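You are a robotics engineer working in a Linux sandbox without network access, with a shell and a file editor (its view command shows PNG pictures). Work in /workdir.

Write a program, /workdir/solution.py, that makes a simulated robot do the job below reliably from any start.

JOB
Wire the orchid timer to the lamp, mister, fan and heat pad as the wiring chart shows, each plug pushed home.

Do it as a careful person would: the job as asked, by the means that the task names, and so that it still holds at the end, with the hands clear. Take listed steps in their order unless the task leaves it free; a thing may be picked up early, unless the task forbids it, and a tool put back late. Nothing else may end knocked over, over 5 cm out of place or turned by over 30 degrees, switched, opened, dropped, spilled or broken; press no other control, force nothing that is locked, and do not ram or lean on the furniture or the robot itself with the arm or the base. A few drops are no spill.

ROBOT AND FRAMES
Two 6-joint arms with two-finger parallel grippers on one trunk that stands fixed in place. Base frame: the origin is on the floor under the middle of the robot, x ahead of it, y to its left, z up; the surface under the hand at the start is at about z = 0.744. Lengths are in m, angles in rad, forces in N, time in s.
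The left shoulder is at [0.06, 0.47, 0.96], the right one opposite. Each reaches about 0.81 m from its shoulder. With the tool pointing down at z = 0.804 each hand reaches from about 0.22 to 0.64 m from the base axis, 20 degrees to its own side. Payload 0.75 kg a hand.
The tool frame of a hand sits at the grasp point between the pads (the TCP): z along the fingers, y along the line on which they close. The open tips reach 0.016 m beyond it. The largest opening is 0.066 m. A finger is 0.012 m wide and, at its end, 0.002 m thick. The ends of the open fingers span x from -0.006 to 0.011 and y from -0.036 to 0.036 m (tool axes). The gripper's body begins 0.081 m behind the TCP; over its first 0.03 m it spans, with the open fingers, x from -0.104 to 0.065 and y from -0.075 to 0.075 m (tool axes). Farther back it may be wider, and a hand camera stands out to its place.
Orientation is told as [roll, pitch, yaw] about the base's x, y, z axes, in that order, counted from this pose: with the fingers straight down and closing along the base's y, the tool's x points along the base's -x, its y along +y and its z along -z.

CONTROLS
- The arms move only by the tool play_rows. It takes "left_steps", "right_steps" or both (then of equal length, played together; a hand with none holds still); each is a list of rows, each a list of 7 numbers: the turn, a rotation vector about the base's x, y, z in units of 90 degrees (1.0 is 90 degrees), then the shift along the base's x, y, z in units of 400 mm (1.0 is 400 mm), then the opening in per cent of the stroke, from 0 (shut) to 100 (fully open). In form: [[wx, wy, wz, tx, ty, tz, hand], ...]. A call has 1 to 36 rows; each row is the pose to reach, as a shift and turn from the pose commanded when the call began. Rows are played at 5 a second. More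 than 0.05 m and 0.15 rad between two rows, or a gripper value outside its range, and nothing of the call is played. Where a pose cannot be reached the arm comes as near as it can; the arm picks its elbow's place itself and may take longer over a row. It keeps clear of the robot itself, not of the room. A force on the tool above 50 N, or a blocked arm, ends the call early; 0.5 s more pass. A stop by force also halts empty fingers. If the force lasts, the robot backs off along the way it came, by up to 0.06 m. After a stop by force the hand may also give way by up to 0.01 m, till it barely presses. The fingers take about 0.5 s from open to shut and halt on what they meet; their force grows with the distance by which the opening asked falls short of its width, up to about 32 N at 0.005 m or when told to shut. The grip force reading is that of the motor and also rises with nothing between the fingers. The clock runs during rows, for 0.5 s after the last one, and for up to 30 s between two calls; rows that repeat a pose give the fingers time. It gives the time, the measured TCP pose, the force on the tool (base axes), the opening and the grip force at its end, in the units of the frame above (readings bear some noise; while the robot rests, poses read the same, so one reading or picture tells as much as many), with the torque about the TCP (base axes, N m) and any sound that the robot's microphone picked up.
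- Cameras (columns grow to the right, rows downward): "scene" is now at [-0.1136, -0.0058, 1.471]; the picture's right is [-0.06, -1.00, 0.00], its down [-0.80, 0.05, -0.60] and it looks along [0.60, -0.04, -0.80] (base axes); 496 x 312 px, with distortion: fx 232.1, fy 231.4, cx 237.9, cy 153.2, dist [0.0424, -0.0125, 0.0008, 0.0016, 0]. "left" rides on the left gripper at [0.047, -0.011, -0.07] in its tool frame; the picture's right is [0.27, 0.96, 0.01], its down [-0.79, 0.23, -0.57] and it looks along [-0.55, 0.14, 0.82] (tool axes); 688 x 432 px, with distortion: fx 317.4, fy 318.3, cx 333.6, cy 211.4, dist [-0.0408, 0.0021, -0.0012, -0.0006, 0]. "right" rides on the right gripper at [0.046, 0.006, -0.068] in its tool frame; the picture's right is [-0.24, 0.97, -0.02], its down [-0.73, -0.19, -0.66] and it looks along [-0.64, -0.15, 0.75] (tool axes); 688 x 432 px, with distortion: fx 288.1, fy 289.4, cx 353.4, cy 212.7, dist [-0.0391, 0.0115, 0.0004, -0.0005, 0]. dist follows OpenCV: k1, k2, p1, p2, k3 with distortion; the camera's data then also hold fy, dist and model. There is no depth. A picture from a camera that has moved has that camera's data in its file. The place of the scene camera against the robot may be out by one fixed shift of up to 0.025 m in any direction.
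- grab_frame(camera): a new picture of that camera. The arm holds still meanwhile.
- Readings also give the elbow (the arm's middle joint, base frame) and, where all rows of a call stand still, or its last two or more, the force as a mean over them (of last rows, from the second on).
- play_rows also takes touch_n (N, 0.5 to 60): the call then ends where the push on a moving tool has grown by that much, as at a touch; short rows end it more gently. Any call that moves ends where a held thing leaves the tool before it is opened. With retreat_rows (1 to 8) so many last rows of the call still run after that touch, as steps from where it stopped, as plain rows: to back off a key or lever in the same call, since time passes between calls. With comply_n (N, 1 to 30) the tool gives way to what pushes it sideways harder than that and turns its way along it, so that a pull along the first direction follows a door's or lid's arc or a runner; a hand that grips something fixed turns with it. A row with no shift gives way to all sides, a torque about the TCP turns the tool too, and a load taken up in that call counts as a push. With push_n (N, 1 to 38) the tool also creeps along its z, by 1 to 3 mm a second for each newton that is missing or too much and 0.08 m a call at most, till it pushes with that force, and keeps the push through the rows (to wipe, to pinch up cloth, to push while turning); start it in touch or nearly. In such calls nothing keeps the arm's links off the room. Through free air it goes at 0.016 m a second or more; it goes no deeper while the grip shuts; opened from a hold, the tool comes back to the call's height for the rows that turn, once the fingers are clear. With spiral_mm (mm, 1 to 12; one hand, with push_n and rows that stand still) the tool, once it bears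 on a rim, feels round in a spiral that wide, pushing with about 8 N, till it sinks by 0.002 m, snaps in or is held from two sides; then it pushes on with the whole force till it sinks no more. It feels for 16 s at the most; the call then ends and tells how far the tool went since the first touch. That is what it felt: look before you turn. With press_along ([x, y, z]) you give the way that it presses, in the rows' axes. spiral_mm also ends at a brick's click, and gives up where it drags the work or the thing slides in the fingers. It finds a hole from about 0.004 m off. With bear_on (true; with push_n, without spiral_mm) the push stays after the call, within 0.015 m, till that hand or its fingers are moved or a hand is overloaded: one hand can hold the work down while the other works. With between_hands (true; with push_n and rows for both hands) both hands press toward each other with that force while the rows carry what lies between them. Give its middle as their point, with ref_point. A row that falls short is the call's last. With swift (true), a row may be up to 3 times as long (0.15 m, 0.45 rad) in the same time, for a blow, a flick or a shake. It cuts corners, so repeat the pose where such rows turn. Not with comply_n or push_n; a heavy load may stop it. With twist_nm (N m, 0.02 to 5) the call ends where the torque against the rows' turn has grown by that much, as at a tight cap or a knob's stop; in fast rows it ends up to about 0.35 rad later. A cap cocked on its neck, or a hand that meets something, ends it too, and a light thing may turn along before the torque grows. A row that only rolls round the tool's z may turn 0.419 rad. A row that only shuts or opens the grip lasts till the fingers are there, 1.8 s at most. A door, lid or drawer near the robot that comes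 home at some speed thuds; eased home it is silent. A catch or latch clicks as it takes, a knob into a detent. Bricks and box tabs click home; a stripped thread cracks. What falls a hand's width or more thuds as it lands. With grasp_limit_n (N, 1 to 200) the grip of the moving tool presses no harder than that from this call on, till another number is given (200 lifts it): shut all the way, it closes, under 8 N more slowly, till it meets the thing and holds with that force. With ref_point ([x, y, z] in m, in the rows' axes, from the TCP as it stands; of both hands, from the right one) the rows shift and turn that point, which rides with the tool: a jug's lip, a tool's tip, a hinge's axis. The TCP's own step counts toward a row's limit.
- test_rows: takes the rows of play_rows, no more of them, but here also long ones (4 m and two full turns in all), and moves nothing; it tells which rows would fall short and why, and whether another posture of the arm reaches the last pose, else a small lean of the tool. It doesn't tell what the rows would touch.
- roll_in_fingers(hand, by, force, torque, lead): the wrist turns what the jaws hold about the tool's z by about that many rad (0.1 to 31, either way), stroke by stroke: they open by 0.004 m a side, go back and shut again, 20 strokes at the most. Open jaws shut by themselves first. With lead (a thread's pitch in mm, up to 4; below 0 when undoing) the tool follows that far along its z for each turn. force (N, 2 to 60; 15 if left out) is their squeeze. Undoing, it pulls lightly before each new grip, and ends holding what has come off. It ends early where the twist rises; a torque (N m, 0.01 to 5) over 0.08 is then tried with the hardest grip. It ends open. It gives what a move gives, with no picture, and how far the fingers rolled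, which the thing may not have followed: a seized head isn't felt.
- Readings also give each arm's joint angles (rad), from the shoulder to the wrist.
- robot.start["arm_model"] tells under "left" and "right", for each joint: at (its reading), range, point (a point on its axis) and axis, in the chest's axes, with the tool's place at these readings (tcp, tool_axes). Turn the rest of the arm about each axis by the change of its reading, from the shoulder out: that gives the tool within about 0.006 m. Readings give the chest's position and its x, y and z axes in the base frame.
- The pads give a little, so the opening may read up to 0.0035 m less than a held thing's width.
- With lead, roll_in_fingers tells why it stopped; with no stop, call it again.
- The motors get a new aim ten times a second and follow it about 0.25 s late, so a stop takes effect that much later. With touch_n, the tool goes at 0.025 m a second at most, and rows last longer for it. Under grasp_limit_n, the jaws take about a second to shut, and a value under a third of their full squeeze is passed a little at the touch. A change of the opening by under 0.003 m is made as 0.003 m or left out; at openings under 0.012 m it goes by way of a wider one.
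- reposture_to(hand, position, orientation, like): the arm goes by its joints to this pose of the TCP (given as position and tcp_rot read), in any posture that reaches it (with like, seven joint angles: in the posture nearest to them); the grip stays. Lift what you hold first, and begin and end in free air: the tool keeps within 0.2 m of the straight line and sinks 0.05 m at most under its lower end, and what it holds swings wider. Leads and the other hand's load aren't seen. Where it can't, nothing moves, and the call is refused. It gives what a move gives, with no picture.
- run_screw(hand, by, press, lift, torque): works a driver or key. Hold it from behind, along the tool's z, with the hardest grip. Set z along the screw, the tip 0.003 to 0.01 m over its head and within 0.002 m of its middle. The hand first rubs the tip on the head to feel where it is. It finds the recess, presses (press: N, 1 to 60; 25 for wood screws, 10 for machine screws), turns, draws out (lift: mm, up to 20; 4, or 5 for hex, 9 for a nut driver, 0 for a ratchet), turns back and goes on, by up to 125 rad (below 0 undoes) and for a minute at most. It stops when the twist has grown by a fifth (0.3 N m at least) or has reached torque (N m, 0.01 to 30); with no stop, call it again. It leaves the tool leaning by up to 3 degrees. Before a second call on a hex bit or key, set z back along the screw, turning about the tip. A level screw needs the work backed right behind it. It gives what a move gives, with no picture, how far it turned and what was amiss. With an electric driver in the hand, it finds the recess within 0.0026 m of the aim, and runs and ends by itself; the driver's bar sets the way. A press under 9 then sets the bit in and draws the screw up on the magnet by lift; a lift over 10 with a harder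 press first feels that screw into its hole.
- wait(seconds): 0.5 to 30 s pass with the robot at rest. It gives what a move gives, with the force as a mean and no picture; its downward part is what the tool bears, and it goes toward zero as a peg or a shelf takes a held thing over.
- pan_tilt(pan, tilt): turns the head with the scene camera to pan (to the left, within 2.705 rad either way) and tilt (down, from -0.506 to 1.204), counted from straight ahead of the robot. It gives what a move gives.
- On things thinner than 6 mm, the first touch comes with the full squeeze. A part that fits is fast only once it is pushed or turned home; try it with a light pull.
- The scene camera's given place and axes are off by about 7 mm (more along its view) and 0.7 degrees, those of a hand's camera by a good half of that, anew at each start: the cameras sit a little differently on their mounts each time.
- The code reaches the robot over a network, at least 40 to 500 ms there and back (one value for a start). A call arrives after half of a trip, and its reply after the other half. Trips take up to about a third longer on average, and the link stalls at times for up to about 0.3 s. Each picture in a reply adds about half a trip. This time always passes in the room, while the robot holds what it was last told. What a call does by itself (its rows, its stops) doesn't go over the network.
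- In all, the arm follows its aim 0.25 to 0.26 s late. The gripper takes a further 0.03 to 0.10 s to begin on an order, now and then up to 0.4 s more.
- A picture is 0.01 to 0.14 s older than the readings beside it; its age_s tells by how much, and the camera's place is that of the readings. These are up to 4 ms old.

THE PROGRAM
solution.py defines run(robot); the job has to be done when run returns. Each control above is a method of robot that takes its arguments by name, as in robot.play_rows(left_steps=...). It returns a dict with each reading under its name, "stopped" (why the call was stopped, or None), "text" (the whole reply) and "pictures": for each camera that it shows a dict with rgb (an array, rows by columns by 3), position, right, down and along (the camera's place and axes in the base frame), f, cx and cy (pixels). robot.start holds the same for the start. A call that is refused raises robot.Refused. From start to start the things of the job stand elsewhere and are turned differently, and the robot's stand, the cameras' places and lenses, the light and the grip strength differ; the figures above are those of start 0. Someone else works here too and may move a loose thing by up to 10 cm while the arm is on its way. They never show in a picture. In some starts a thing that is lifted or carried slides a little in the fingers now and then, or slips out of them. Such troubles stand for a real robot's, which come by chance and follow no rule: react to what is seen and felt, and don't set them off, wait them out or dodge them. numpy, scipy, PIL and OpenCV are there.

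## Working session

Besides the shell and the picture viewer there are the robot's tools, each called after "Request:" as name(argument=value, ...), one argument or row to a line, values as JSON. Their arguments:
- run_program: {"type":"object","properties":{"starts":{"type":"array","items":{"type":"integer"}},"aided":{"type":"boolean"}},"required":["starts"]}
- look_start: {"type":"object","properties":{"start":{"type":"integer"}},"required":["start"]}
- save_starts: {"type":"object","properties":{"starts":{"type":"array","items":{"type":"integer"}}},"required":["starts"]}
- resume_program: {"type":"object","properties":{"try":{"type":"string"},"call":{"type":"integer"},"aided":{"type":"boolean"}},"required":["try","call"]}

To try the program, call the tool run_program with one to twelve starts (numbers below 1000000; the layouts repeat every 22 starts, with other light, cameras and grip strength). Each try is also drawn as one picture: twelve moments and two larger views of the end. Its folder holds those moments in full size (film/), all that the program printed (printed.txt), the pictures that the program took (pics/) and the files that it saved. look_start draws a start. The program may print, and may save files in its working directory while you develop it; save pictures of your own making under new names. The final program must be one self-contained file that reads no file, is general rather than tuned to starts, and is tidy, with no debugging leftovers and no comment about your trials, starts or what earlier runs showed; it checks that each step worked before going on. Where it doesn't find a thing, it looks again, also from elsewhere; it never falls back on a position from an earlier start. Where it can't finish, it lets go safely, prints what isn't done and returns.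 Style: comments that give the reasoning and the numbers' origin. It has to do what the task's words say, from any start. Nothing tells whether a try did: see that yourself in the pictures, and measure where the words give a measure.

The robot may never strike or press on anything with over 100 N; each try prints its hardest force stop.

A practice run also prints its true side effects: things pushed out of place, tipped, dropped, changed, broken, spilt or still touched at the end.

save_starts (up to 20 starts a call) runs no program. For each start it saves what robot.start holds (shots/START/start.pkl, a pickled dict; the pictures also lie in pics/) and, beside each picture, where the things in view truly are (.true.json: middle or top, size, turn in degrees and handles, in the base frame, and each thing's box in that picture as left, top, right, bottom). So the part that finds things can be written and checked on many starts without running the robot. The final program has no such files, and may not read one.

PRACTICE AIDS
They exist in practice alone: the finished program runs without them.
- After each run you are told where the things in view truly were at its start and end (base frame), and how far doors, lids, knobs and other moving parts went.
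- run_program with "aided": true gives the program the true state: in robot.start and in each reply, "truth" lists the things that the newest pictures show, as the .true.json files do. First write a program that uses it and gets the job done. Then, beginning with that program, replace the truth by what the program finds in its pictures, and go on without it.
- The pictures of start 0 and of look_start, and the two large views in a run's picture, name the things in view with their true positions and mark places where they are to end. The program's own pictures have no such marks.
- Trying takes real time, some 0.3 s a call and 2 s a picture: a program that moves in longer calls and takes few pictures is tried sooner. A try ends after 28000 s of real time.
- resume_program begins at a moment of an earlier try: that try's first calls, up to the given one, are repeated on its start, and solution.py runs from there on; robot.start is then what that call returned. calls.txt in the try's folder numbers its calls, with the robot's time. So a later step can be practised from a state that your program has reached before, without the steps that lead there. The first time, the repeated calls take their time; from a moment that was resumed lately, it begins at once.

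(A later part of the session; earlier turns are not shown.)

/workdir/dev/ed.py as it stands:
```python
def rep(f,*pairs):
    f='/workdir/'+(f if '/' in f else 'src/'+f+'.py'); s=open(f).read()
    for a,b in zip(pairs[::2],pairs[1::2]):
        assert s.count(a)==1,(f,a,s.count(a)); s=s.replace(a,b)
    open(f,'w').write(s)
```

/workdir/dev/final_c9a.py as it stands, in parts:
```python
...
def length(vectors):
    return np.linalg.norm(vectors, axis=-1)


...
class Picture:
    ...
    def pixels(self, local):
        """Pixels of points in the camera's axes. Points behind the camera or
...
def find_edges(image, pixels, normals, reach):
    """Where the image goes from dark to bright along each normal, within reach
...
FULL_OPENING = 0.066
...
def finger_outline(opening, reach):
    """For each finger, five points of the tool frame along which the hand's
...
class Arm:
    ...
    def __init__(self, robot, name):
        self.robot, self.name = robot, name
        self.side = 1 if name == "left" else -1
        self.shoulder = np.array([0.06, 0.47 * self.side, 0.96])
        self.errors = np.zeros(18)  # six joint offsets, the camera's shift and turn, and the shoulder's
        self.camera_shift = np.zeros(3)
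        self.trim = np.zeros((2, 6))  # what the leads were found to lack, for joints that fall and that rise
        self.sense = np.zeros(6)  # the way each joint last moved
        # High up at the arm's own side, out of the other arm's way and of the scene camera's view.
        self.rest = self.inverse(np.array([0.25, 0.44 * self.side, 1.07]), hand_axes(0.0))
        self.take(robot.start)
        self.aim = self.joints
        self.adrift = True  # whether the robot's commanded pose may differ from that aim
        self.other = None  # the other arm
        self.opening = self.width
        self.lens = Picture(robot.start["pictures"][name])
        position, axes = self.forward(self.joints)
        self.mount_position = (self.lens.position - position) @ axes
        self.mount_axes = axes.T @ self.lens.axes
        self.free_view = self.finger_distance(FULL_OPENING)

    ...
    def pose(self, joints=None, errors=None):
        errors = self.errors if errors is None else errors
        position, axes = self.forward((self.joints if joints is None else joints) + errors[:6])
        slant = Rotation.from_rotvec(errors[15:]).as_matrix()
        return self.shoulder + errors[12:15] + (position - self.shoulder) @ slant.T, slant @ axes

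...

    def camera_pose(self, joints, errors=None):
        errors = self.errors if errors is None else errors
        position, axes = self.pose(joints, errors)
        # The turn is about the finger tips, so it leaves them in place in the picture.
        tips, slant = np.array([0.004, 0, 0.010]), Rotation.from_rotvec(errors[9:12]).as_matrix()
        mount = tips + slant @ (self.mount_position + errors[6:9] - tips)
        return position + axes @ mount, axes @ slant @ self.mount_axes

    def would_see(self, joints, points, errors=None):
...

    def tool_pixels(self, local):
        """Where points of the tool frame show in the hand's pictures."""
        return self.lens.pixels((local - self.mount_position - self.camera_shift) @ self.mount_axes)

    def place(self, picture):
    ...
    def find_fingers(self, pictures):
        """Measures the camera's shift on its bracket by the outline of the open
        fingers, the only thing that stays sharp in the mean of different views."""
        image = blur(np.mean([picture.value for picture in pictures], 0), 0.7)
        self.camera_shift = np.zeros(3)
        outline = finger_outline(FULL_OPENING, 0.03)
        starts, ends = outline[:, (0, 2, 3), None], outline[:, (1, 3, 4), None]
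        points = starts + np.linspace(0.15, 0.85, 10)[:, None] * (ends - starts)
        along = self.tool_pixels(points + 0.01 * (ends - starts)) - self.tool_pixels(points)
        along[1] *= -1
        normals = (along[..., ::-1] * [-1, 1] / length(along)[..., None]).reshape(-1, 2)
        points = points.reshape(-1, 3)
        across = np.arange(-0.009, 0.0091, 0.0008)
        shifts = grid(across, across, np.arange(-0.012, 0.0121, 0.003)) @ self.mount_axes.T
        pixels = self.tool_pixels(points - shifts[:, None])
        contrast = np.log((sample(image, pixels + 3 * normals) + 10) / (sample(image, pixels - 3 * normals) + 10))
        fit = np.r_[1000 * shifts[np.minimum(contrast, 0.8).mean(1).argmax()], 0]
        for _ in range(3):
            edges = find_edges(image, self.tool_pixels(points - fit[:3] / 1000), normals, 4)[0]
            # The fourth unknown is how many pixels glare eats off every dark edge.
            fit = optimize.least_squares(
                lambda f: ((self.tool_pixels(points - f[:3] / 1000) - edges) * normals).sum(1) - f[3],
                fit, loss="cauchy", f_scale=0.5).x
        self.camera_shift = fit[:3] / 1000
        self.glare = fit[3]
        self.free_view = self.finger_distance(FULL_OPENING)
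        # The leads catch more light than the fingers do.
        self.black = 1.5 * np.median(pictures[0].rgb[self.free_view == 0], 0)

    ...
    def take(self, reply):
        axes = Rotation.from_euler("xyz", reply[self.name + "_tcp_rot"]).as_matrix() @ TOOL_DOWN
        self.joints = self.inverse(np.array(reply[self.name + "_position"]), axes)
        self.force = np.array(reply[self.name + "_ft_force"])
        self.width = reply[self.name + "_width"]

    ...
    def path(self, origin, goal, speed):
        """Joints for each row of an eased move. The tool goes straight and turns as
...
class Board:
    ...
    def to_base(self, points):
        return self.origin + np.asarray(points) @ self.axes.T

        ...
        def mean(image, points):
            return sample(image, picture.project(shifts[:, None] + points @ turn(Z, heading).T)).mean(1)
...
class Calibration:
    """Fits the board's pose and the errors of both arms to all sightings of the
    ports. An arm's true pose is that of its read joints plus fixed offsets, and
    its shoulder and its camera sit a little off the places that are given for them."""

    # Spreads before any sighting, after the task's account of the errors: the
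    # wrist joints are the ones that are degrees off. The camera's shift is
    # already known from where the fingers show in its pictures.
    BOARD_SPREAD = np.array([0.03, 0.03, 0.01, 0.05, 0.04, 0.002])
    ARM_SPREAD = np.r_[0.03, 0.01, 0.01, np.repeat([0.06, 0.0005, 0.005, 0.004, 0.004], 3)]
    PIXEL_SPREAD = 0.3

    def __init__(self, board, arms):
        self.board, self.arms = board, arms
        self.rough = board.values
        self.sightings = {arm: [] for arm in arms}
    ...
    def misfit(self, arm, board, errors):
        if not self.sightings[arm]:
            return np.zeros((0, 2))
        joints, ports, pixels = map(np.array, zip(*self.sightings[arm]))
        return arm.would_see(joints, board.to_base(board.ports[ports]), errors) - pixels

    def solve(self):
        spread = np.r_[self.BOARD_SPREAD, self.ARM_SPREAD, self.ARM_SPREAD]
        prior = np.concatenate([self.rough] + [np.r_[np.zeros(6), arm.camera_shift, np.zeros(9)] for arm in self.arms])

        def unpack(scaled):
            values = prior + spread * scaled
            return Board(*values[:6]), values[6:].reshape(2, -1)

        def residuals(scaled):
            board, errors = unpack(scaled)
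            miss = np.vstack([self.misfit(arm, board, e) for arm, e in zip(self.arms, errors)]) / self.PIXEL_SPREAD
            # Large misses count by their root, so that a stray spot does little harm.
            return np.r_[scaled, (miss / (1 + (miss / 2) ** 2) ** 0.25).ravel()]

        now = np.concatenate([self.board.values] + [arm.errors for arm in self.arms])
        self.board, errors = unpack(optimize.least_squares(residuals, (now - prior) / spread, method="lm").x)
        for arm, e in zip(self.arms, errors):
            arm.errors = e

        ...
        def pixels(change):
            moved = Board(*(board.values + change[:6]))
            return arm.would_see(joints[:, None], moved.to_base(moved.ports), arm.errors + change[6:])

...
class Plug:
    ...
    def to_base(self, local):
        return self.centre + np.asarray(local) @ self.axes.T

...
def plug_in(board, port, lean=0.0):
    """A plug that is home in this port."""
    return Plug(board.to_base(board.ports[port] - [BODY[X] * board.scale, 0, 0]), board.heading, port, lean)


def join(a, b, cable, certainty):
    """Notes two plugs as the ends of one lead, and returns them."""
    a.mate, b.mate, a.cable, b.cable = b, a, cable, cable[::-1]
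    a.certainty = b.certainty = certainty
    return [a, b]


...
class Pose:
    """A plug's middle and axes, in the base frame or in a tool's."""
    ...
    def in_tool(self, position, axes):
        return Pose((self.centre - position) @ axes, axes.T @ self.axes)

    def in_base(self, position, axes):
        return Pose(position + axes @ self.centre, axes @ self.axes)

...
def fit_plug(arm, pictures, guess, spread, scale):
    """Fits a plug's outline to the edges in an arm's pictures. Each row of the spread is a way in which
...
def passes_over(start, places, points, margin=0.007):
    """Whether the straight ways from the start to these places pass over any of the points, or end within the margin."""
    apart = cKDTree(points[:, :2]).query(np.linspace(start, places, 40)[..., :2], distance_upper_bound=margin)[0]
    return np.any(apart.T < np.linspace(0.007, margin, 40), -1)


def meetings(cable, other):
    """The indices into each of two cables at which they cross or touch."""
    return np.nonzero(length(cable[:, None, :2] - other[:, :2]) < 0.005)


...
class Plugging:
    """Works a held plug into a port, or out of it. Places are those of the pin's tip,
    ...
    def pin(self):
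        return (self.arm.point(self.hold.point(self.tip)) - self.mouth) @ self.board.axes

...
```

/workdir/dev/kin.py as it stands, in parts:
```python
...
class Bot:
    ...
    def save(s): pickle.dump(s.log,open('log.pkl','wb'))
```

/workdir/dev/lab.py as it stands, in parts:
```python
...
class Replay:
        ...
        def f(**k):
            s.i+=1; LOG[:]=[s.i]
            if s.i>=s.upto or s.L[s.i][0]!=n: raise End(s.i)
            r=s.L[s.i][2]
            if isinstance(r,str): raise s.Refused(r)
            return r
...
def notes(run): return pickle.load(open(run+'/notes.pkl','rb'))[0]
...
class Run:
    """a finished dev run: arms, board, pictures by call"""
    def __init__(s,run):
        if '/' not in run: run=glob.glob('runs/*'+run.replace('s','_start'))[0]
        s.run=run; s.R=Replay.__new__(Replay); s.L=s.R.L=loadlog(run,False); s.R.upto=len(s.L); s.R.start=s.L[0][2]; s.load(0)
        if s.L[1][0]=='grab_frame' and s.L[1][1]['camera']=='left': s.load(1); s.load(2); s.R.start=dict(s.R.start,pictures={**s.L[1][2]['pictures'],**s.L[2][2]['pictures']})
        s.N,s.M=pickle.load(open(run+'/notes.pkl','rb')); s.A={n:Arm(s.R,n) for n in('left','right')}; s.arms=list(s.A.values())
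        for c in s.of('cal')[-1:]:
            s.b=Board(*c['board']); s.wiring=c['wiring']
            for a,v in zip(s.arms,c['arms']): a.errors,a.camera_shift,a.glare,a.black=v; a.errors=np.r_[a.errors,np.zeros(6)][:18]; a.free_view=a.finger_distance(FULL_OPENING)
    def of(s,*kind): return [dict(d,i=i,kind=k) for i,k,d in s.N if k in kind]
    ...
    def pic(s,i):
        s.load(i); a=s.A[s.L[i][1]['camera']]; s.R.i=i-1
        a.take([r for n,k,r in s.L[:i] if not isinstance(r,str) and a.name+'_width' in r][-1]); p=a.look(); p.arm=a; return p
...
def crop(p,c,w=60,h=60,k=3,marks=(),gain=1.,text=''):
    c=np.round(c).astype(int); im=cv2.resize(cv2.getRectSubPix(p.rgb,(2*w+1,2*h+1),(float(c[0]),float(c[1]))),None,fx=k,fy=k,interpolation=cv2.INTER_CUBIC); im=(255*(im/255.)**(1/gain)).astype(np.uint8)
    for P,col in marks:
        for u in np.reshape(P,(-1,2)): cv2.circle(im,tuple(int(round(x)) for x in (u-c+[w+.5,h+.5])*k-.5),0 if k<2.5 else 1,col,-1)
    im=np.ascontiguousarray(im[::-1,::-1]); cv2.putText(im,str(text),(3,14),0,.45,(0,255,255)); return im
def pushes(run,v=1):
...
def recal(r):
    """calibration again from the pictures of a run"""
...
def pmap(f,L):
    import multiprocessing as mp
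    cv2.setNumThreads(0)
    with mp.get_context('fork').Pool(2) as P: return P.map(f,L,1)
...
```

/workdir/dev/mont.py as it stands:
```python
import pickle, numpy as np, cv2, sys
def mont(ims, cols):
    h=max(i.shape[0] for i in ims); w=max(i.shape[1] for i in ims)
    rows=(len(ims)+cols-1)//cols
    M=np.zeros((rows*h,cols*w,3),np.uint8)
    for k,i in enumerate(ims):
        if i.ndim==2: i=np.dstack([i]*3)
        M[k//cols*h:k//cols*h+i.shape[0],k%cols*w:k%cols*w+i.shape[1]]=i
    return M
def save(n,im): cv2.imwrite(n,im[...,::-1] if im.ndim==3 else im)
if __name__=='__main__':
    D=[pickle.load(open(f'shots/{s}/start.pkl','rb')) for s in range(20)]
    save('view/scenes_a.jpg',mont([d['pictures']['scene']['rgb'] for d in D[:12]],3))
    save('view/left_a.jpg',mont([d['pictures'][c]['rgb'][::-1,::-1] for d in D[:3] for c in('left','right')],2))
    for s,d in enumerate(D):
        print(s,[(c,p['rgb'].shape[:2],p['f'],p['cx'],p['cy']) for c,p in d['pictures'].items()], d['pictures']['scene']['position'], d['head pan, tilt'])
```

View /workdir/view/a.png

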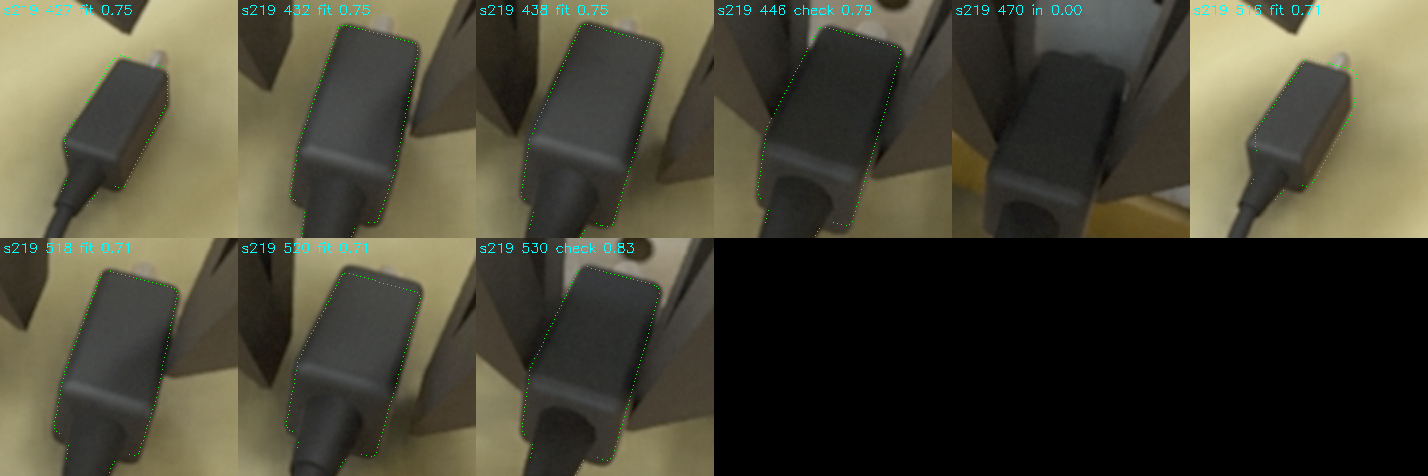

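```bash
cd /workdir && cat > dev/s1.py <<'EOF'
exec(open('dev/lab.py').read())
import gc
# direct steps whose cable passes under a wired lead that the plug is then carried over
def one(run):
    r=Run(run); out=[]; M=r.M; n=0
    for s in r.of('step'):
        if not s['direct']: continue
        n+=1
        d=[d for d in r.of('survey') if d['i']<=s['i']][-1]; P=d['plugs']; j=int(np.argmin([length(p[0]-s['plug'][0]) for p in P])); p=P[j]
        goal=plug_in(r.b,s['port']).to_base([-.03,0,0]); hit=[]
        for k,o in enumerate(P):
            if k in(j,p[3]) or o[2] is None or (P[o[3]][2] is not None and o[3]<k): continue
            own,others=meetings(p[5],o[5])
            if len(own) and own[0]<30: hit.append((o[2],P[o[3]][2],int(own[0]),bool(passes_over(p[0],goal,o[5],.007))))
        h=[x['i'] for x in r.of('hold') if x['i']>s['i']][:1]; f=[x['i'] for x in r.of('front','trouble') if x['i']>s['i']][:1]
        miss=[1e3*length(r.A[m[0]].pose(m[2])[0]-r.A[m[0]].pose(m[5])[0]) for m in M if h and f and h[0]<m[-1]<=f[0] and m[0]==s['arm']]
        if hit or max(miss,default=0)>7: out.append('%d:%d%s miss %.0f'%(s['i'],s['port'],hit,max(miss,default=0)))
    return run,n,' | '.join(out)
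for x in pmap(one,sys.argv[1:]): print(*x)
EOF
python3 dev/s1.py $(ls runs | grep -E '^0(29|35|36|39|40)_' | grep -v 036_start69 | sed 's/_start/s/') 2>&1 | tail -40; python3 - <<'EOF'
exec(open('dev/lab.py').read())
for run in sorted(glob.glob('runs/0[34][0569]_*')):
    if not os.path.exists(run+'/notes.pkl'): continue
    r=Run(run)
    if not r.of('cal'): continue
    print(run[5:],*['%s sh %s gl %.1f share %.2f y %.1f z %.1f |'%(a.name[0],(a.camera_shift*1e3).round(1),a.glare,np.median([d['share'] for d in r.of('fit') if d['arm']==a.name] or [0]),*(1e3*np.median([d['tip'][1:] for d in r.of('ease') if r.L[d['i']][1].get(a.name+'_steps')] or [[0,0]],0))) for a in r.arms])
EOF
```

```text
029s44 8 316:3[(1, 2, 4, True)] miss 2
029s45 8 182:6[(4, None, 17, False)] miss 3 | 217:7[(6, None, 14, False)] miss 2
029s50 8 297:3[(1, 2, 6, True)] miss 3
029s52 11 305:7[(5, 6, 21, False)] miss 2 | 351:7[(5, 6, 23, False)] miss 2 | 413:7[(5, 6, 14, False)] miss 4
029s53 6 
029s57 8 135:4[(5, 6, 7, True)] miss 1
029s62 8 131:2[(0, 3, 7, False)] miss 2 | 277:4[(5, 6, 16, True)] miss 1
029s63 19 415:3[(6, None, 4, False)] miss 2 | 483:3[(6, None, 2, False)] miss 2 | 549:3[(6, None, 4, False)] miss 1 | 613:3[(6, None, 4, False)] miss 2 | 675:3[(6, None, 9, False)] miss 2 | 732:3[(6, None, 9, False)] miss 2 | 769:5[(0, 3, 1, True)] miss 2 | 821:5[(0, 3, 1, True)] miss 3 | 863:2[(0, 3, 14, False)] miss 0 | 908:2[(0, 3, 13, False)] miss 0 | 954:2[(0, 3, 15, False)] miss 9 | 998:1[] miss 13
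035s14 9 232:6[(4, 7, 16, False)] miss 1
035s52 8 
035s53 8 451:1[(0, 3, 11, False)] miss 2
035s62 8 136:5[(4, None, 9, False)] miss 2 | 307:6[(4, 7, 5, False)] miss 2 | 403:1[(3, None, 25, False)] miss 2
035s63 8 390:2[(0, 3, 13, False)] miss 3
036s67 9 460:1[(0, 3, 3, True)] miss 3
036s68 8 193:5[(3, None, 13, False)] miss 2 | 265:0[(1, 2, 9, True)] miss 3 | 309:4[(5, None, 22, True)] miss 2 | 356:6[(4, None, 22, False)] miss 1 | 403:7[(5, 6, 12, False)] miss 1
036s78 8 
036s79 8 
036s82 8 236:1[(0, 3, 13, False)] miss 3 | 286:2[(0, 3, 5, False)] miss 2
036s83 8 321:1[(0, 3, 2, False)] miss 3 | 364:2[(0, 3, 10, False)] miss 2
036s86 9 105:5[(7, None, 25, False)] miss 1 | 194:4[(5, 6, 7, False)] miss 2
039s69 12 419:0[(1, 2, 28, False)] miss 2 | 600:4[(5, 6, 4, False)] miss 2
039s70 12 101:6[(3, None, 14, False)] miss 5 | 297:5[(0, 3, 8, True)] miss 2 | 367:6[(4, 7, 10, False)] miss 2 | 400:6[(4, 7, 12, False)] miss 1 | 445:2[(0, 3, 1, False)] miss 2 | 490:1[(0, 3, 9, False)] miss 3 | 525:1[(0, 3, 12, False)] miss 2
039s71 12 300:5[(4, 7, 0, False)] miss 3 | 511:3[(1, 2, 10, True)] miss 3 | 546:3[(1, 2, 19, True)] miss 2
039s73 12 376:0[(1, 2, 27, False)] miss 2 | 629:4[(5, 6, 0, False)] miss 2
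039s76 12 284:4[(5, 6, 4, True)] miss 2 | 323:7[(5, 6, 28, False)] miss 3 | 358:7[(5, 6, 29, False)] miss 1 | 560:0[(1, 2, 23, False)] miss 2
039s77 12 334:0[(1, 2, 25, False)] miss 2 | 367:0[(1, 2, 23, False)] miss 1 | 489:5[(4, 7, 6, False)] miss 1
040s11512 8 158:7[(5, 6, 6, True)] miss 2 | 206:4[(5, 6, 8, False)] miss 2 | 422:3[(1, 2, 4, True)] miss 1
040s1703 8 
040s219 10 387:0[(1, 2, 0, True)] miss 31
040s2222 9 
040s682155 8 
040s88037 8 382:3[(1, 2, 2, True)] miss 2
035_start14 l sh [-3.7  2.3  2.4] gl 0.0 share 0.99 y -0.1 z -0.7 | r sh [2.2 3.8 0.4] gl 0.1 share 0.98 y -0.5 z -0.1 |
035_start52 l sh [-1.4  0.8  1.3] gl 0.2 share 0.99 y 0.2 z 0.1 | r sh [-2.2 -2.3  3.7] gl -0.4 share 0.94 y -0.1 z -0.5 |
035_start53 l sh [ 4.4  1.6 -0.7] gl 0.1 share 0.93 y 0.2 z 0.2 | r sh [ 4.4  1.9 -0.6] gl -0.0 share 0.98 y -0.6 z -1.4 |
035_start62 l sh [-0.7  3.  -1.6] gl -0.1 share 0.99 y 0.7 z -0.0 | r sh [ 1.3 -3.2  2.1] gl -0.2 share 0.98 y -0.1 z -0.4 |
035_start63 l sh [-1.1  2.1 -0.6] gl 0.2 share 0.98 y 0.1 z 0.4 | r sh [-1.6 -1.   0.9] gl -0.5 share 0.94 y -0.7 z -0.8 |
036_start67 l sh [ 0.  -2.3 -7.8] gl 0.4 share 0.93 y 0.6 z 0.1 | r sh [ 3.6  5.1 -0.4] gl -0.6 share 0.89 y -0.4 z -1.1 |
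036_start68 l sh [ 2.2 -2.6 -4.1] gl 0.2 share 0.95 y -0.1 z 0.0 | r sh [ 2.   7.1 -4.2] gl 0.2 share 0.91 y -0.2 z -0.1 |
036_start78 l sh [ 5.8  3.5 -5.3] gl 0.2 share 0.96 y 0.1 z 0.5 | r sh [ 1.4 -5.  -4.3] gl 0.3 share 0.98 y -0.2 z -0.0 |
036_start79 l sh [ 7.5  2.9 -7.6] gl 0.5 share 0.98 y -0.1 z 0.3 | r sh [4.2 4.7 0.4] gl 0.2 share 0.98 y 0.0 z 0.1 |
036_start82 l sh [-2.4  0.3  1. ] gl -0.2 share 0.97 y -0.1 z -0.2 | r sh [-3.  -3.4  2. ] gl -0.6 share 0.96 y -0.7 z -1.2 |
036_start83 l sh [-0.2 -3.  -4.5] gl 0.3 share 0.91 y -0.4 z 0.5 | r sh [-0.1 -2.9  4.8] gl 0.0 share 0.98 y -0.1 z 0.2 |
036_start86 l sh [-1.2  1.7  0.4] gl 0.5 share 0.98 y -0.3 z 0.4 | r sh [ 0.7  0.9 -3.4] gl 0.3 share 0.98 y -0.2 z -0.2 |
039_start69 l sh [0.9 2.6 3.6] gl 0.2 share 0.98 y -0.3 z 0.4 | r sh [-0.1 -4.8  4. ] gl 0.2 share 0.98 y -0.1 z -0.1 |
039_start70 l sh [ 1.6 -1.8  1. ] gl 0.2 share 0.90 y 0.1 z 0.3 | r sh [3.5 3.3 5.8] gl 0.4 share 0.96 y -0.1 z 0.1 |
039_start71 l sh [-2.   2.9 -1.7] gl 0.1 share 0.99 y -0.6 z 0.0 | r sh [-0.3  7.7  0. ] gl 0.4 share 0.90 y 0.2 z 0.0 |
039_start73 l sh [ 7.5 -0.2 -4.7] gl 0.1 share 0.97 y -0.1 z 0.3 | r sh [-5.9 -0.6  3. ] gl 0.4 share 0.93 y 0.1 z -0.1 |
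039_start76 l sh [-9.5 -0.3  8.2] gl 0.1 share 0.99 y 0.3 z 0.2 | r sh [ 3.5  1.5 -1.3] gl 0.1 share 0.97 y -0.2 z -0.2 |
039_start77 l sh [ 2.6  2.6 -3.6] gl 0.7 share 0.98 y -0.4 z 0.9 | r sh [ 1.2  1.8 -7.1] gl -0.3 share 0.95 y -0.5 z -0.7 |
040_start11512 l sh [-3.3  2.1  1.9] gl 0.4 share 0.96 y 0.2 z 0.2 | r sh [ 1.9  1.  -1. ] gl -0.0 share 0.99 y -0.2 z -0.8 |
040_start1703 l sh [-4.   2.6  4.5] gl 0.5 share 0.99 y 0.1 z 0.1 | r sh [-1.5  0.3 -4.5] gl 0.0 share 0.99 y 0.1 z -0.1 |
040_start219 l sh [ 0.6  2.4 -2.6] gl -1.5 share 0.78 y 0.5 z -3.1 | r sh [-1.7  4.   5. ] gl -0.1 share 0.94 y 0.5 z -0.2 |
040_start2222 l sh [-0.5 -2.4 -0.9] gl 0.0 share 0.98 y 0.3 z -0.2 | r sh [-4.2  2.2 -0.2] gl 0.1 share 0.94 y 0.1 z -0.4 |
040_start682155 l sh [ 4.8 -0.7 -1.7] gl 0.1 share 0.98 y -0.4 z -0.1 | r sh [ 7.6  2.3 -5.9] gl 0.4 share 0.98 y -0.4 z -0.1 |
040_start88037 l sh [-3.6  3.   2.5] gl 0.0 share 0.96 y -0.3 z -0.3 | r sh [ 0.2 -1.9  0.6] gl 0.4 share 0.99 y 0.3 z 0.8 |
```

```bash
cd /workdir && cat > dev/f1.py <<'EOF'
exec(open('dev/lab.py').read())
# the finger outline as fitted, on the mean picture
ims=[]
for arg in sys.argv[1:]:
    run,n=arg.split(':'); r=Run(run); a=[a for a in r.arms if a.name[0]==n][0]; end=r.of('cal')[0]['i']
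    P=[r.pic(i) for i,(m,k,x) in enumerate(r.L[:end+1]) if m=='grab_frame' and k['camera']==a.name]
    im=np.mean([p.rgb for p in P],0).astype(np.uint8); o=finger_outline(FULL_OPENING,0.03); p=P[0]; p.rgb=im
    for f in o:
        pts=np.vstack([np.linspace(f[i],f[i+1],12) for i in range(4)]); px=a.tool_pixels(pts)
        ims.append(crop(p,px.mean(0),57,57,3,[(px,(0,255,0))],1.3,'%s %.1f'%(arg,a.glare)))
save('view/a.png',mont(ims,4))
EOF
python3 dev/f1.py 040s219:l 040s219:r 036s82:r 040s1703:l
```

```text
(no output)
```

View /workdir/view/a.png

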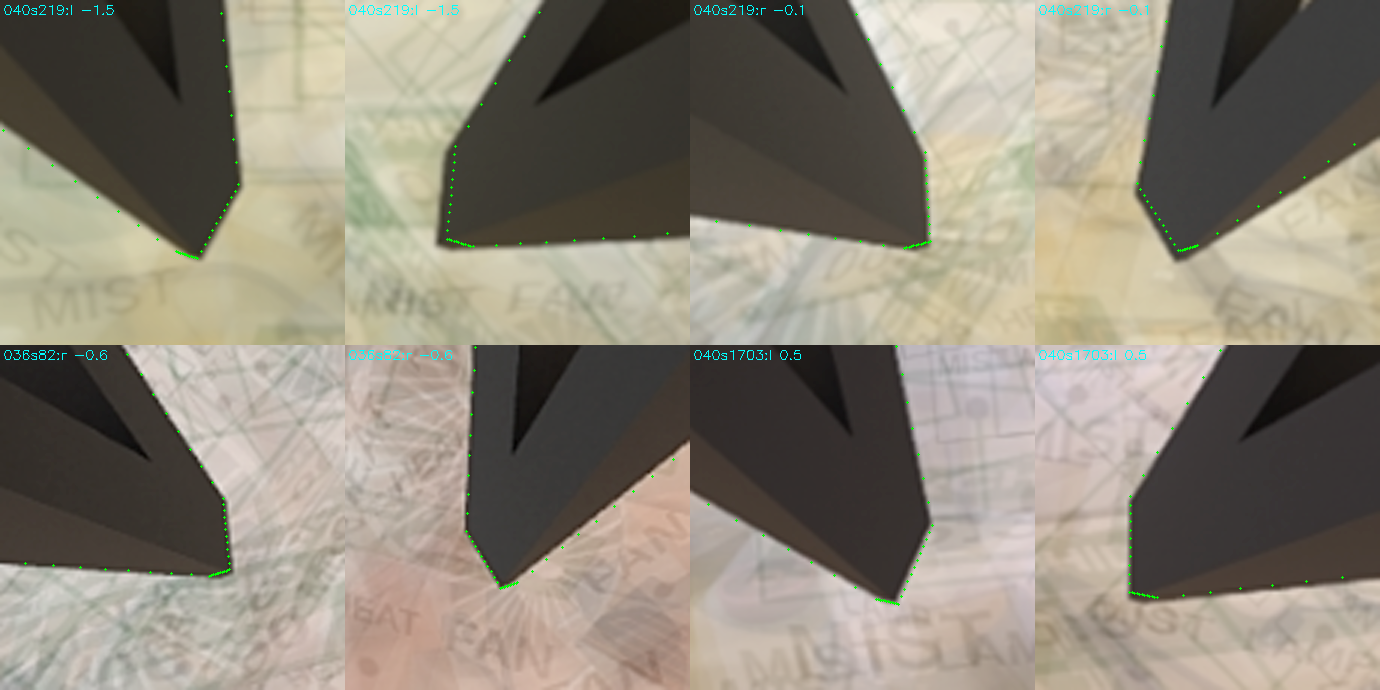

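```bash
cd /workdir && cp -r src dev/src_040 && grep -n "camera_shift\|\.glare" src/*.py dev/lab.py && python3 - <<'EOF'
exec(open('dev/ed.py').read())
rep('b_arm',"""        self.camera_shift = np.zeros(3)
        self.trim""","""        self.mount_errors = np.zeros(6)  # the camera's shift and turn, as the fingers in its pictures tell them
        self.trim""",
"""    def camera_pose(self, joints, errors=None):
        errors = self.errors if errors is None else errors
        position, axes = self.pose(joints, errors)
        # The turn is about the finger tips, so it leaves them in place in the picture.
        tips, slant = np.array([0.004, 0, 0.010]), Rotation.from_rotvec(errors[9:12]).as_matrix()
        mount = tips + slant @ (self.mount_position + errors[6:9] - tips)
        return position + axes @ mount, axes @ slant @ self.mount_axes
""",'''    def mount(self, errors):
        """The camera's pose in the tool frame, if it is shifted and turned so.
        The turn is about the finger tips, so it leaves them in place in the picture."""
        tips, slant = np.array([0.004, 0, 0.010]), Rotation.from_rotvec(errors[3:]).as_matrix()
        return tips + slant @ (self.mount_position + errors[:3] - tips), slant @ self.mount_axes

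    def camera_pose(self, joints, errors=None):
        errors = self.errors if errors is None else errors
        (position, axes), (mount_position, mount_axes) = self.pose(joints, errors), self.mount(errors[6:12])
        return position + axes @ mount_position, axes @ mount_axes
''',
'''    def tool_pixels(self, local):
        """Where points of the tool frame show in the hand's pictures."""
        return self.lens.pixels((local - self.mount_position - self.camera_shift) @ self.mount_axes)
''','''    def tool_pixels(self, local, errors=None):
        """Where points of the tool frame show in the hand's pictures."""
        position, axes = self.mount(self.mount_errors if errors is None else errors)
        return self.lens.pixels((local - position) @ axes)
''',
'''"""Measures the camera's shift on its bracket by''','''"""Measures how the camera sits on its bracket by''',
"""        self.camera_shift = np.zeros(3)
        outline""","""        self.mount_errors = np.zeros(6)
        outline""",
"""        fit = np.r_[1000 * shifts[np.minimum(contrast, 0.8).mean(1).argmax()], 0]
        for _ in range(3):
            edges = find_edges(image, self.tool_pixels(points - fit[:3] / 1000), normals, 4)[0]
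            # The fourth unknown is how many pixels glare eats off every dark edge.
            fit = optimize.least_squares(
                lambda f: ((self.tool_pixels(points - f[:3] / 1000) - edges) * normals).sum(1) - f[3],
                fit, loss="cauchy", f_scale=0.5).x
        self.camera_shift = fit[:3] / 1000
        self.glare = fit[3]
""","""        # The spreads of shift and turn are the task's. The last unknown is how many pixels glare eats off every dark edge.
        spread = np.repeat([0.005, 0.007, 0.5], [3, 3, 1])
        fit = np.r_[shifts[np.minimum(contrast, 0.8).mean(1).argmax()], np.zeros(4)]
        for _ in range(3):
            edges = find_edges(image, self.tool_pixels(points, fit[:6]), normals, 4)[0]
            fit = optimize.least_squares(
                lambda f: np.r_[((self.tool_pixels(points, f[:6]) - edges) * normals).sum(1) - f[6], PRIOR * f / spread],
                fit, x_scale=spread, loss="soft_l1", f_scale=0.5).x
        self.finger_miss = ((self.tool_pixels(points, fit[:6]) - edges) * normals).sum(1) - fit[6]  #DEV
        self.mount_errors, self.glare = fit[:6], fit[6]
""")
rep('c_board',"np.r_[np.zeros(6), arm.camera_shift, np.zeros(9)]","np.pad(arm.mount_errors, 6)")
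rep('g_job',"a.camera_shift","a.mount_errors")
rep('dev/lab.py',"a.errors,a.camera_shift,a.glare,a.black=v;","a.errors,a.camera_shift,a.glare,a.black=v; a.mount_errors=np.r_[a.camera_shift,0,0,0][:6];")
EOF
cat > dev/f2.py <<'EOF'
exec(open('dev/lab.py').read())
PRIOR=float(sys.argv[1])
def one(run):
    r=Run(run); end=r.of('cal')[0]['i']; out=[]; ms=[]
    for a in r.arms:
        P=[r.pic(i) for i,(m,k,x) in enumerate(r.L[:end+1]) if m=='grab_frame' and k['camera']==a.name]; old=a.glare,a.mount_errors[:3]
        a.find_fingers(P); ms.append(a.finger_miss)
        out.append('gl %4.1f>%4.1f dsh %-16s turn %-18s rms %.2f'%(old[0],a.glare,((a.mount_errors[:3]-old[1])*1e3).round(1),(a.mount_errors[3:]@a.mount_axes*1e3).round(),a.finger_miss.std()))
    return run[5:]+' '+' | '.join(out),ms
R=pmap(one,[x for x in sorted(glob.glob('runs/0[34][0569]_*')) if os.path.exists(x+'/notes.pkl') and '030' not in x])
for x,_ in R: print(x)
print(np.mean([m for _,m in R],0).reshape(2,2,3,10)[...,[0,4,9]].round(2).reshape(4,9))
EOF
python3 dev/f2.py 0.5
```

```text
src/b_arm.py:54:        self.camera_shift = np.zeros(3)
src/b_arm.py:133:        return self.lens.pixels((local - self.mount_position - self.camera_shift) @ self.mount_axes)
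src/b_arm.py:164:        self.camera_shift = np.zeros(3)
src/b_arm.py:183:        self.camera_shift = fit[:3] / 1000
src/b_arm.py:184:        self.glare = fit[3]
src/c_board.py:149:        prior = np.concatenate([self.rough] + [np.r_[np.zeros(6), arm.camera_shift, np.zeros(9)] for arm in self.arms])
src/e_close.py:82:        return np.concatenate([((picture.project(pose.point(points)) - edges) * normals).sum(1) - arm.glare
src/g_job.py:193:        note("cal", board=self.board.values, arms=[(a.errors, a.camera_shift, a.glare, a.black) for a in self.arms], wiring=self.wiring)  #DEV
dev/lab.py:63:            for a,v in zip(s.arms,c['arms']): a.errors,a.camera_shift,a.glare,a.black=v; a.errors=np.r_[a.errors,np.zeros(6)][:18]; a.free_view=a.finger_distance(FULL_OPENING)
035_start14 gl  0.0> 0.1 dsh [0.1 0.1 0.1]    turn [ 1. -1.  5.]      rms 0.07 | gl  0.1> 0.1 dsh [-0.  0.  0.]    turn [-4.  2.  4.]      rms 0.07
035_start52 gl  0.2> 0.2 dsh [ 0. -0.  0.]    turn [ 0. -0. -1.]      rms 0.07 | gl -0.4>-0.1 dsh [ 0.1  0.1 -0.3] turn [-1.  0.  4.]      rms 0.08
035_start53 gl  0.1> 0.3 dsh [ 0.1 -0.1 -0.2] turn [ 0.  4. -4.]      rms 0.07 | gl -0.0> 0.1 dsh [ 0.1  0.  -0.2] turn [5. 2. 5.]         rms 0.07
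035_start62 gl -0.1> 0.1 dsh [ 0.1 -0.1 -0.3] turn [-1.  2. -4.]      rms 0.08 | gl -0.2>-0.1 dsh [-0.   0.1 -0.1] turn [-3. -1.  2.]      rms 0.10
035_start63 gl  0.2> 0.2 dsh [-0. -0.  0.]    turn [-2. -2. -2.]      rms 0.07 | gl -0.5> 0.0 dsh [ 0.1  0.1 -0.4] turn [-7. -4.  5.]      rms 0.10
036_start67 gl  0.4> 0.4 dsh [-0.  -0.   0.1] turn [-2.  1. -2.]      rms 0.08 | gl -0.6> 0.3 dsh [ 0.4  0.3 -1.2] turn [ 0. -2.  9.]      rms 0.08
036_start68 gl  0.2> 0.2 dsh [-0.1  0.   0.1] turn [-6. -0.  1.]      rms 0.08 | gl  0.2> 0.1 dsh [ 0.  -0.1  0.2] turn [-1. -3. -5.]      rms 0.09
036_start78 gl  0.2> 0.1 dsh [0. 0. 0.]       turn [ 1. -1.  0.]      rms 0.08 | gl  0.3> 0.2 dsh [ 0.  -0.   0.1] turn [ 2. -1. -3.]      rms 0.11
036_start79 gl  0.5> 0.4 dsh [-0.  -0.   0.1] turn [1. 2. 0.]         rms 0.07 | gl  0.2> 0.1 dsh [-0.  -0.   0.1] turn [-1.  4.  3.]      rms 0.08
036_start82 gl -0.2>-0.0 dsh [ 0.1 -0.  -0.2] turn [ 1. -3. -4.]      rms 0.07 | gl -0.6> 0.1 dsh [ 0.4  0.2 -0.8] turn [-1. -7.  8.]      rms 0.09
036_start83 gl  0.3>-0.0 dsh [-0.1  0.1  0.4] turn [-2. -1.  5.]      rms 0.07 | gl  0.0> 0.1 dsh [ 0.  0. -0.]    turn [ 3. -1.  1.]      rms 0.09
036_start86 gl  0.5> 0.0 dsh [-0.2  0.1  0.6] turn [1. 1. 5.]         rms 0.08 | gl  0.3> 0.2 dsh [-0.  -0.1  0.2] turn [-1.  1. -2.]      rms 0.07
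039_start69 gl  0.2> 0.1 dsh [-0.   0.   0.1] turn [-1.  2.  2.]      rms 0.08 | gl  0.2> 0.1 dsh [-0.   0.1  0.1] turn [-3. -8.  2.]      rms 0.09
039_start70 gl  0.2> 0.3 dsh [ 0.  -0.1 -0.1] turn [-1. -1. -3.]      rms 0.08 | gl  0.4> 0.4 dsh [ 0.1 -0.  -0.1] turn [1. 5. 0.]         rms 0.07
039_start71 gl  0.1> 0.1 dsh [-0.  0. -0.]    turn [-1. -0.  2.]      rms 0.07 | gl  0.4> 0.3 dsh [-0. -0.  0.]    turn [-0.  1.  1.]      rms 0.08
039_start73 gl  0.1> 0.1 dsh [ 0.  -0.1  0.1] turn [ 3.  4. -1.]      rms 0.10 | gl  0.4> 0.2 dsh [0.6 0.  0.3]    turn [  0.   2. -14.]   rms 0.10
039_start76 gl  0.1>-0.0 dsh [-0.1 -0.1  0. ] turn [ 2.  5. -4.]      rms 0.08 | gl  0.1> 0.1 dsh [-0.  0.  0.]    turn [-1. -1.  1.]      rms 0.08
039_start77 gl  0.7> 0.2 dsh [-0.2  0.1  0.6] turn [ 0. -2.  6.]      rms 0.08 | gl -0.3>-0.0 dsh [ 0.1  0.1 -0.5] turn [-2.  2.  4.]      rms 0.09
040_start11512 gl  0.4> 0.3 dsh [-0.1 -0.1  0.3] turn [-4.  9.  3.]      rms 0.08 | gl -0.0> 0.3 dsh [ 0.2  0.1 -0.4] turn [ 1. -0.  7.]      rms 0.08
040_start1703 gl  0.5> 0.1 dsh [-0.2 -0.2  0.1] turn [ 1.  7. -7.]      rms 0.08 | gl  0.0> 0.0 dsh [ 0.  -0.  -0.1] turn [-2.  3.  1.]      rms 0.09
040_start219 gl -1.5> 0.2 dsh [ 0.7 -0.3 -2.3] turn [  5.  -1. -11.]   rms 0.09 | gl -0.1> 0.2 dsh [ 0.1 -0.3 -1.5] turn [ -1.   8. -11.]   rms 0.07
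040_start2222 gl  0.0> 0.1 dsh [-0. -0. -0.]    turn [-0.  3. -1.]      rms 0.07 | gl  0.1> 0.1 dsh [-0.1 -0.   0. ] turn [-4.  1. -0.]      rms 0.08
040_start682155 gl  0.1> 0.1 dsh [ 0. -0. -0.]    turn [ 1.  0. -1.]      rms 0.08 | gl  0.4> 0.3 dsh [-0.  -0.   0.1] turn [-1.  0. -1.]      rms 0.10
040_start88037 gl  0.0>-0.0 dsh [-0.   0.   0.1] turn [-3. -2.  1.]      rms 0.08 | gl  0.4> 0.0 dsh [-0.1 -0.   0.6] turn [ 3. -8. -7.]      rms 0.12
[[-0.02  0.04  0.06 -0.05  0.    0.01  0.01  0.02  0.03]
 [ 0.06  0.01 -0.07  0.04 -0.   -0.04 -0.    0.02  0.  ]
 [ 0.02  0.   -0.04  0.1   0.01 -0.09 -0.04  0.02  0.  ]
 [ 0.01  0.    0.05 -0.06 -0.01  0.05  0.03  0.02  0.03]]
```

```bash
cd /workdir && python3 - <<'EOF'
exec(open('dev/ed.py').read())
rep('b_arm',"PRIOR * f / spread","0.3 * f / spread")
EOF
cat > dev/f3.py <<'EOF'
exec(open('dev/lab.py').read())
# end-to-end error of the pin at the snap, with the calibration redone
def one(run):
    r,out=pushes(run,0); res=[]
    for mode in (None,0.005,0.002):
        b=r.b
        if mode:
            Calibration.ARM_SPREAD[9:12]=mode; cal=recal(r); b=cal.board
        row=[]
        for a in r.arms:
            T=[]; sh=[]
            for c in out:
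                if c['arm']!=a.name or not c['ease'] or not any('snap' in r.L[p['i']][2]['text'] for p in c['push']+c['ease']): continue
                k=c['check'][-1]; p=r.pic(k['call']); hold=Pose(*k['before'])
                pose,share=fit_plug(a,[p],hold.in_base(*a.pose(p.joints)),np.diag([0.003,0.0003,0.002,0.005,0.12,0.005]),b.scale); hold=pose.in_tool(*a.pose(p.joints))
                a.take(r.L[c['ease'][-1]['i']][2]); T.append(Plugging(a,hold,b,c['port'],0).pin()); sh.append(share)
            row.append(np.r_[1e3*np.median(T,0),np.median(sh),cal.misfit(a,b,a.errors).std() if mode else 0] if T else np.full(5,np.nan))
        res.append(row)
    return run,np.array(res)
R=pmap(one,[x for x in sorted(glob.glob('runs/0[34][0569]_*')) if os.path.exists(x+'/notes.pkl') and '030' not in x])
A=np.array([x for _,x in R])
for run,x in R:
    if abs(x[...,1:3]).max()>1: print(run[5:],*x[...,:3].round(1).transpose(1,0,2).reshape(-1,3))
print(np.nanmean(A,(0,2)).round(2)); print(np.nanstd(A,(0,2)).round(2))
EOF
time python3 dev/f3.py
```

```text
035_start53 [9.7 0.2 0.2] [9.7 0.1 0.5] [9.7 0.2 0.5] [ 9.9 -0.6 -1.4] [ 9.6 -0.5 -1. ] [ 9.7 -0.4 -1.1]
036_start67 [10.2  0.6  0.1] [10.2  0.5  0.1] [10.3  0.5  0.1] [11.8 -0.3 -1.2] [10.4  0.1  0.3] [10.5  0.1  0.2]
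036_start82 [11.  -0.1 -0.2] [10.7 -0.1 -0. ] [10.8 -0.1 -0. ] [11.4 -0.7 -1.2] [10.  -0.2  0.1] [10.  -0.2  0.1]
040_start219 [14.1  0.6 -3. ] [10.5 -0.1 -0.4] [10.5 -0.1 -0.3] [11.1  0.5 -0.2] [10.4  0.3  0.1] [10.4  0.3  0.1]
[[10.27 -0.07 -0.14  0.94  0.  ]
 [10.13 -0.07 -0.02  0.94  0.16]
 [10.12 -0.07 -0.01  0.94  0.16]]
[[0.86 0.32 0.63 0.04 0.  ]
 [0.49 0.25 0.31 0.04 0.06]
 [0.5  0.25 0.31 0.04 0.06]]
real	3m42.378s
user	6m35.762s
sys	0m32.714s
```

```bash
cd /workdir && python3 - <<'EOF'
exec(open('dev/ed.py').read())
rep('c_board',"""degrees off. The camera's shift is
    # already known""","""degrees off. How the camera sits is
    # already known""")
EOF
sed -n '/def find_fingers/,/self.black/p' src/b_arm.py
python3 dev/build.py && python3 -c "print([s%22 for s in (3302,45103,700000,907,19345,250016)])"
```

```text
    def find_fingers(self, pictures):
        """Measures how the camera sits on its bracket by the outline of the open
        fingers, the only thing that stays sharp in the mean of different views."""
        image = blur(np.mean([picture.value for picture in pictures], 0), 0.7)
        self.mount_errors = np.zeros(6)
        outline = finger_outline(FULL_OPENING, 0.03)
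        starts, ends = outline[:, (0, 2, 3), None], outline[:, (1, 3, 4), None]
        points = starts + np.linspace(0.15, 0.85, 10)[:, None] * (ends - starts)
        along = self.tool_pixels(points + 0.01 * (ends - starts)) - self.tool_pixels(points)
        along[1] *= -1
        normals = (along[..., ::-1] * [-1, 1] / length(along)[..., None]).reshape(-1, 2)
        points = points.reshape(-1, 3)
        across = np.arange(-0.009, 0.0091, 0.0008)
        shifts = grid(across, across, np.arange(-0.012, 0.0121, 0.003)) @ self.mount_axes.T
        pixels = self.tool_pixels(points - shifts[:, None])
        contrast = np.log((sample(image, pixels + 3 * normals) + 10) / (sample(image, pixels - 3 * normals) + 10))
        # The spreads of shift and turn are the task's. The last unknown is how many pixels glare eats off every dark edge.
        spread = np.repeat([0.005, 0.007, 0.5], [3, 3, 1])
        fit = np.r_[shifts[np.minimum(contrast, 0.8).mean(1).argmax()], np.zeros(4)]
        for _ in range(3):
            edges = find_edges(image, self.tool_pixels(points, fit[:6]), normals, 4)[0]
            fit = optimize.least_squares(
                lambda f: np.r_[((self.tool_pixels(points, f[:6]) - edges) * normals).sum(1) - f[6], 0.3 * f / spread],
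                fit, x_scale=spread, loss="soft_l1", f_scale=0.5).x
        self.finger_miss = ((self.tool_pixels(points, fit[:6]) - edges) * normals).sum(1) - fit[6]  #DEV
        self.mount_errors, self.glare = fit[:6], fit[6]
        self.free_view = self.finger_distance(FULL_OPENING)
        # The leads catch more light than the fingers do.
        self.black = 1.5 * np.median(pictures[0].rgb[self.free_view == 0], 0)
1953 lines
[2, 3, 4, 5, 7, 8]
```

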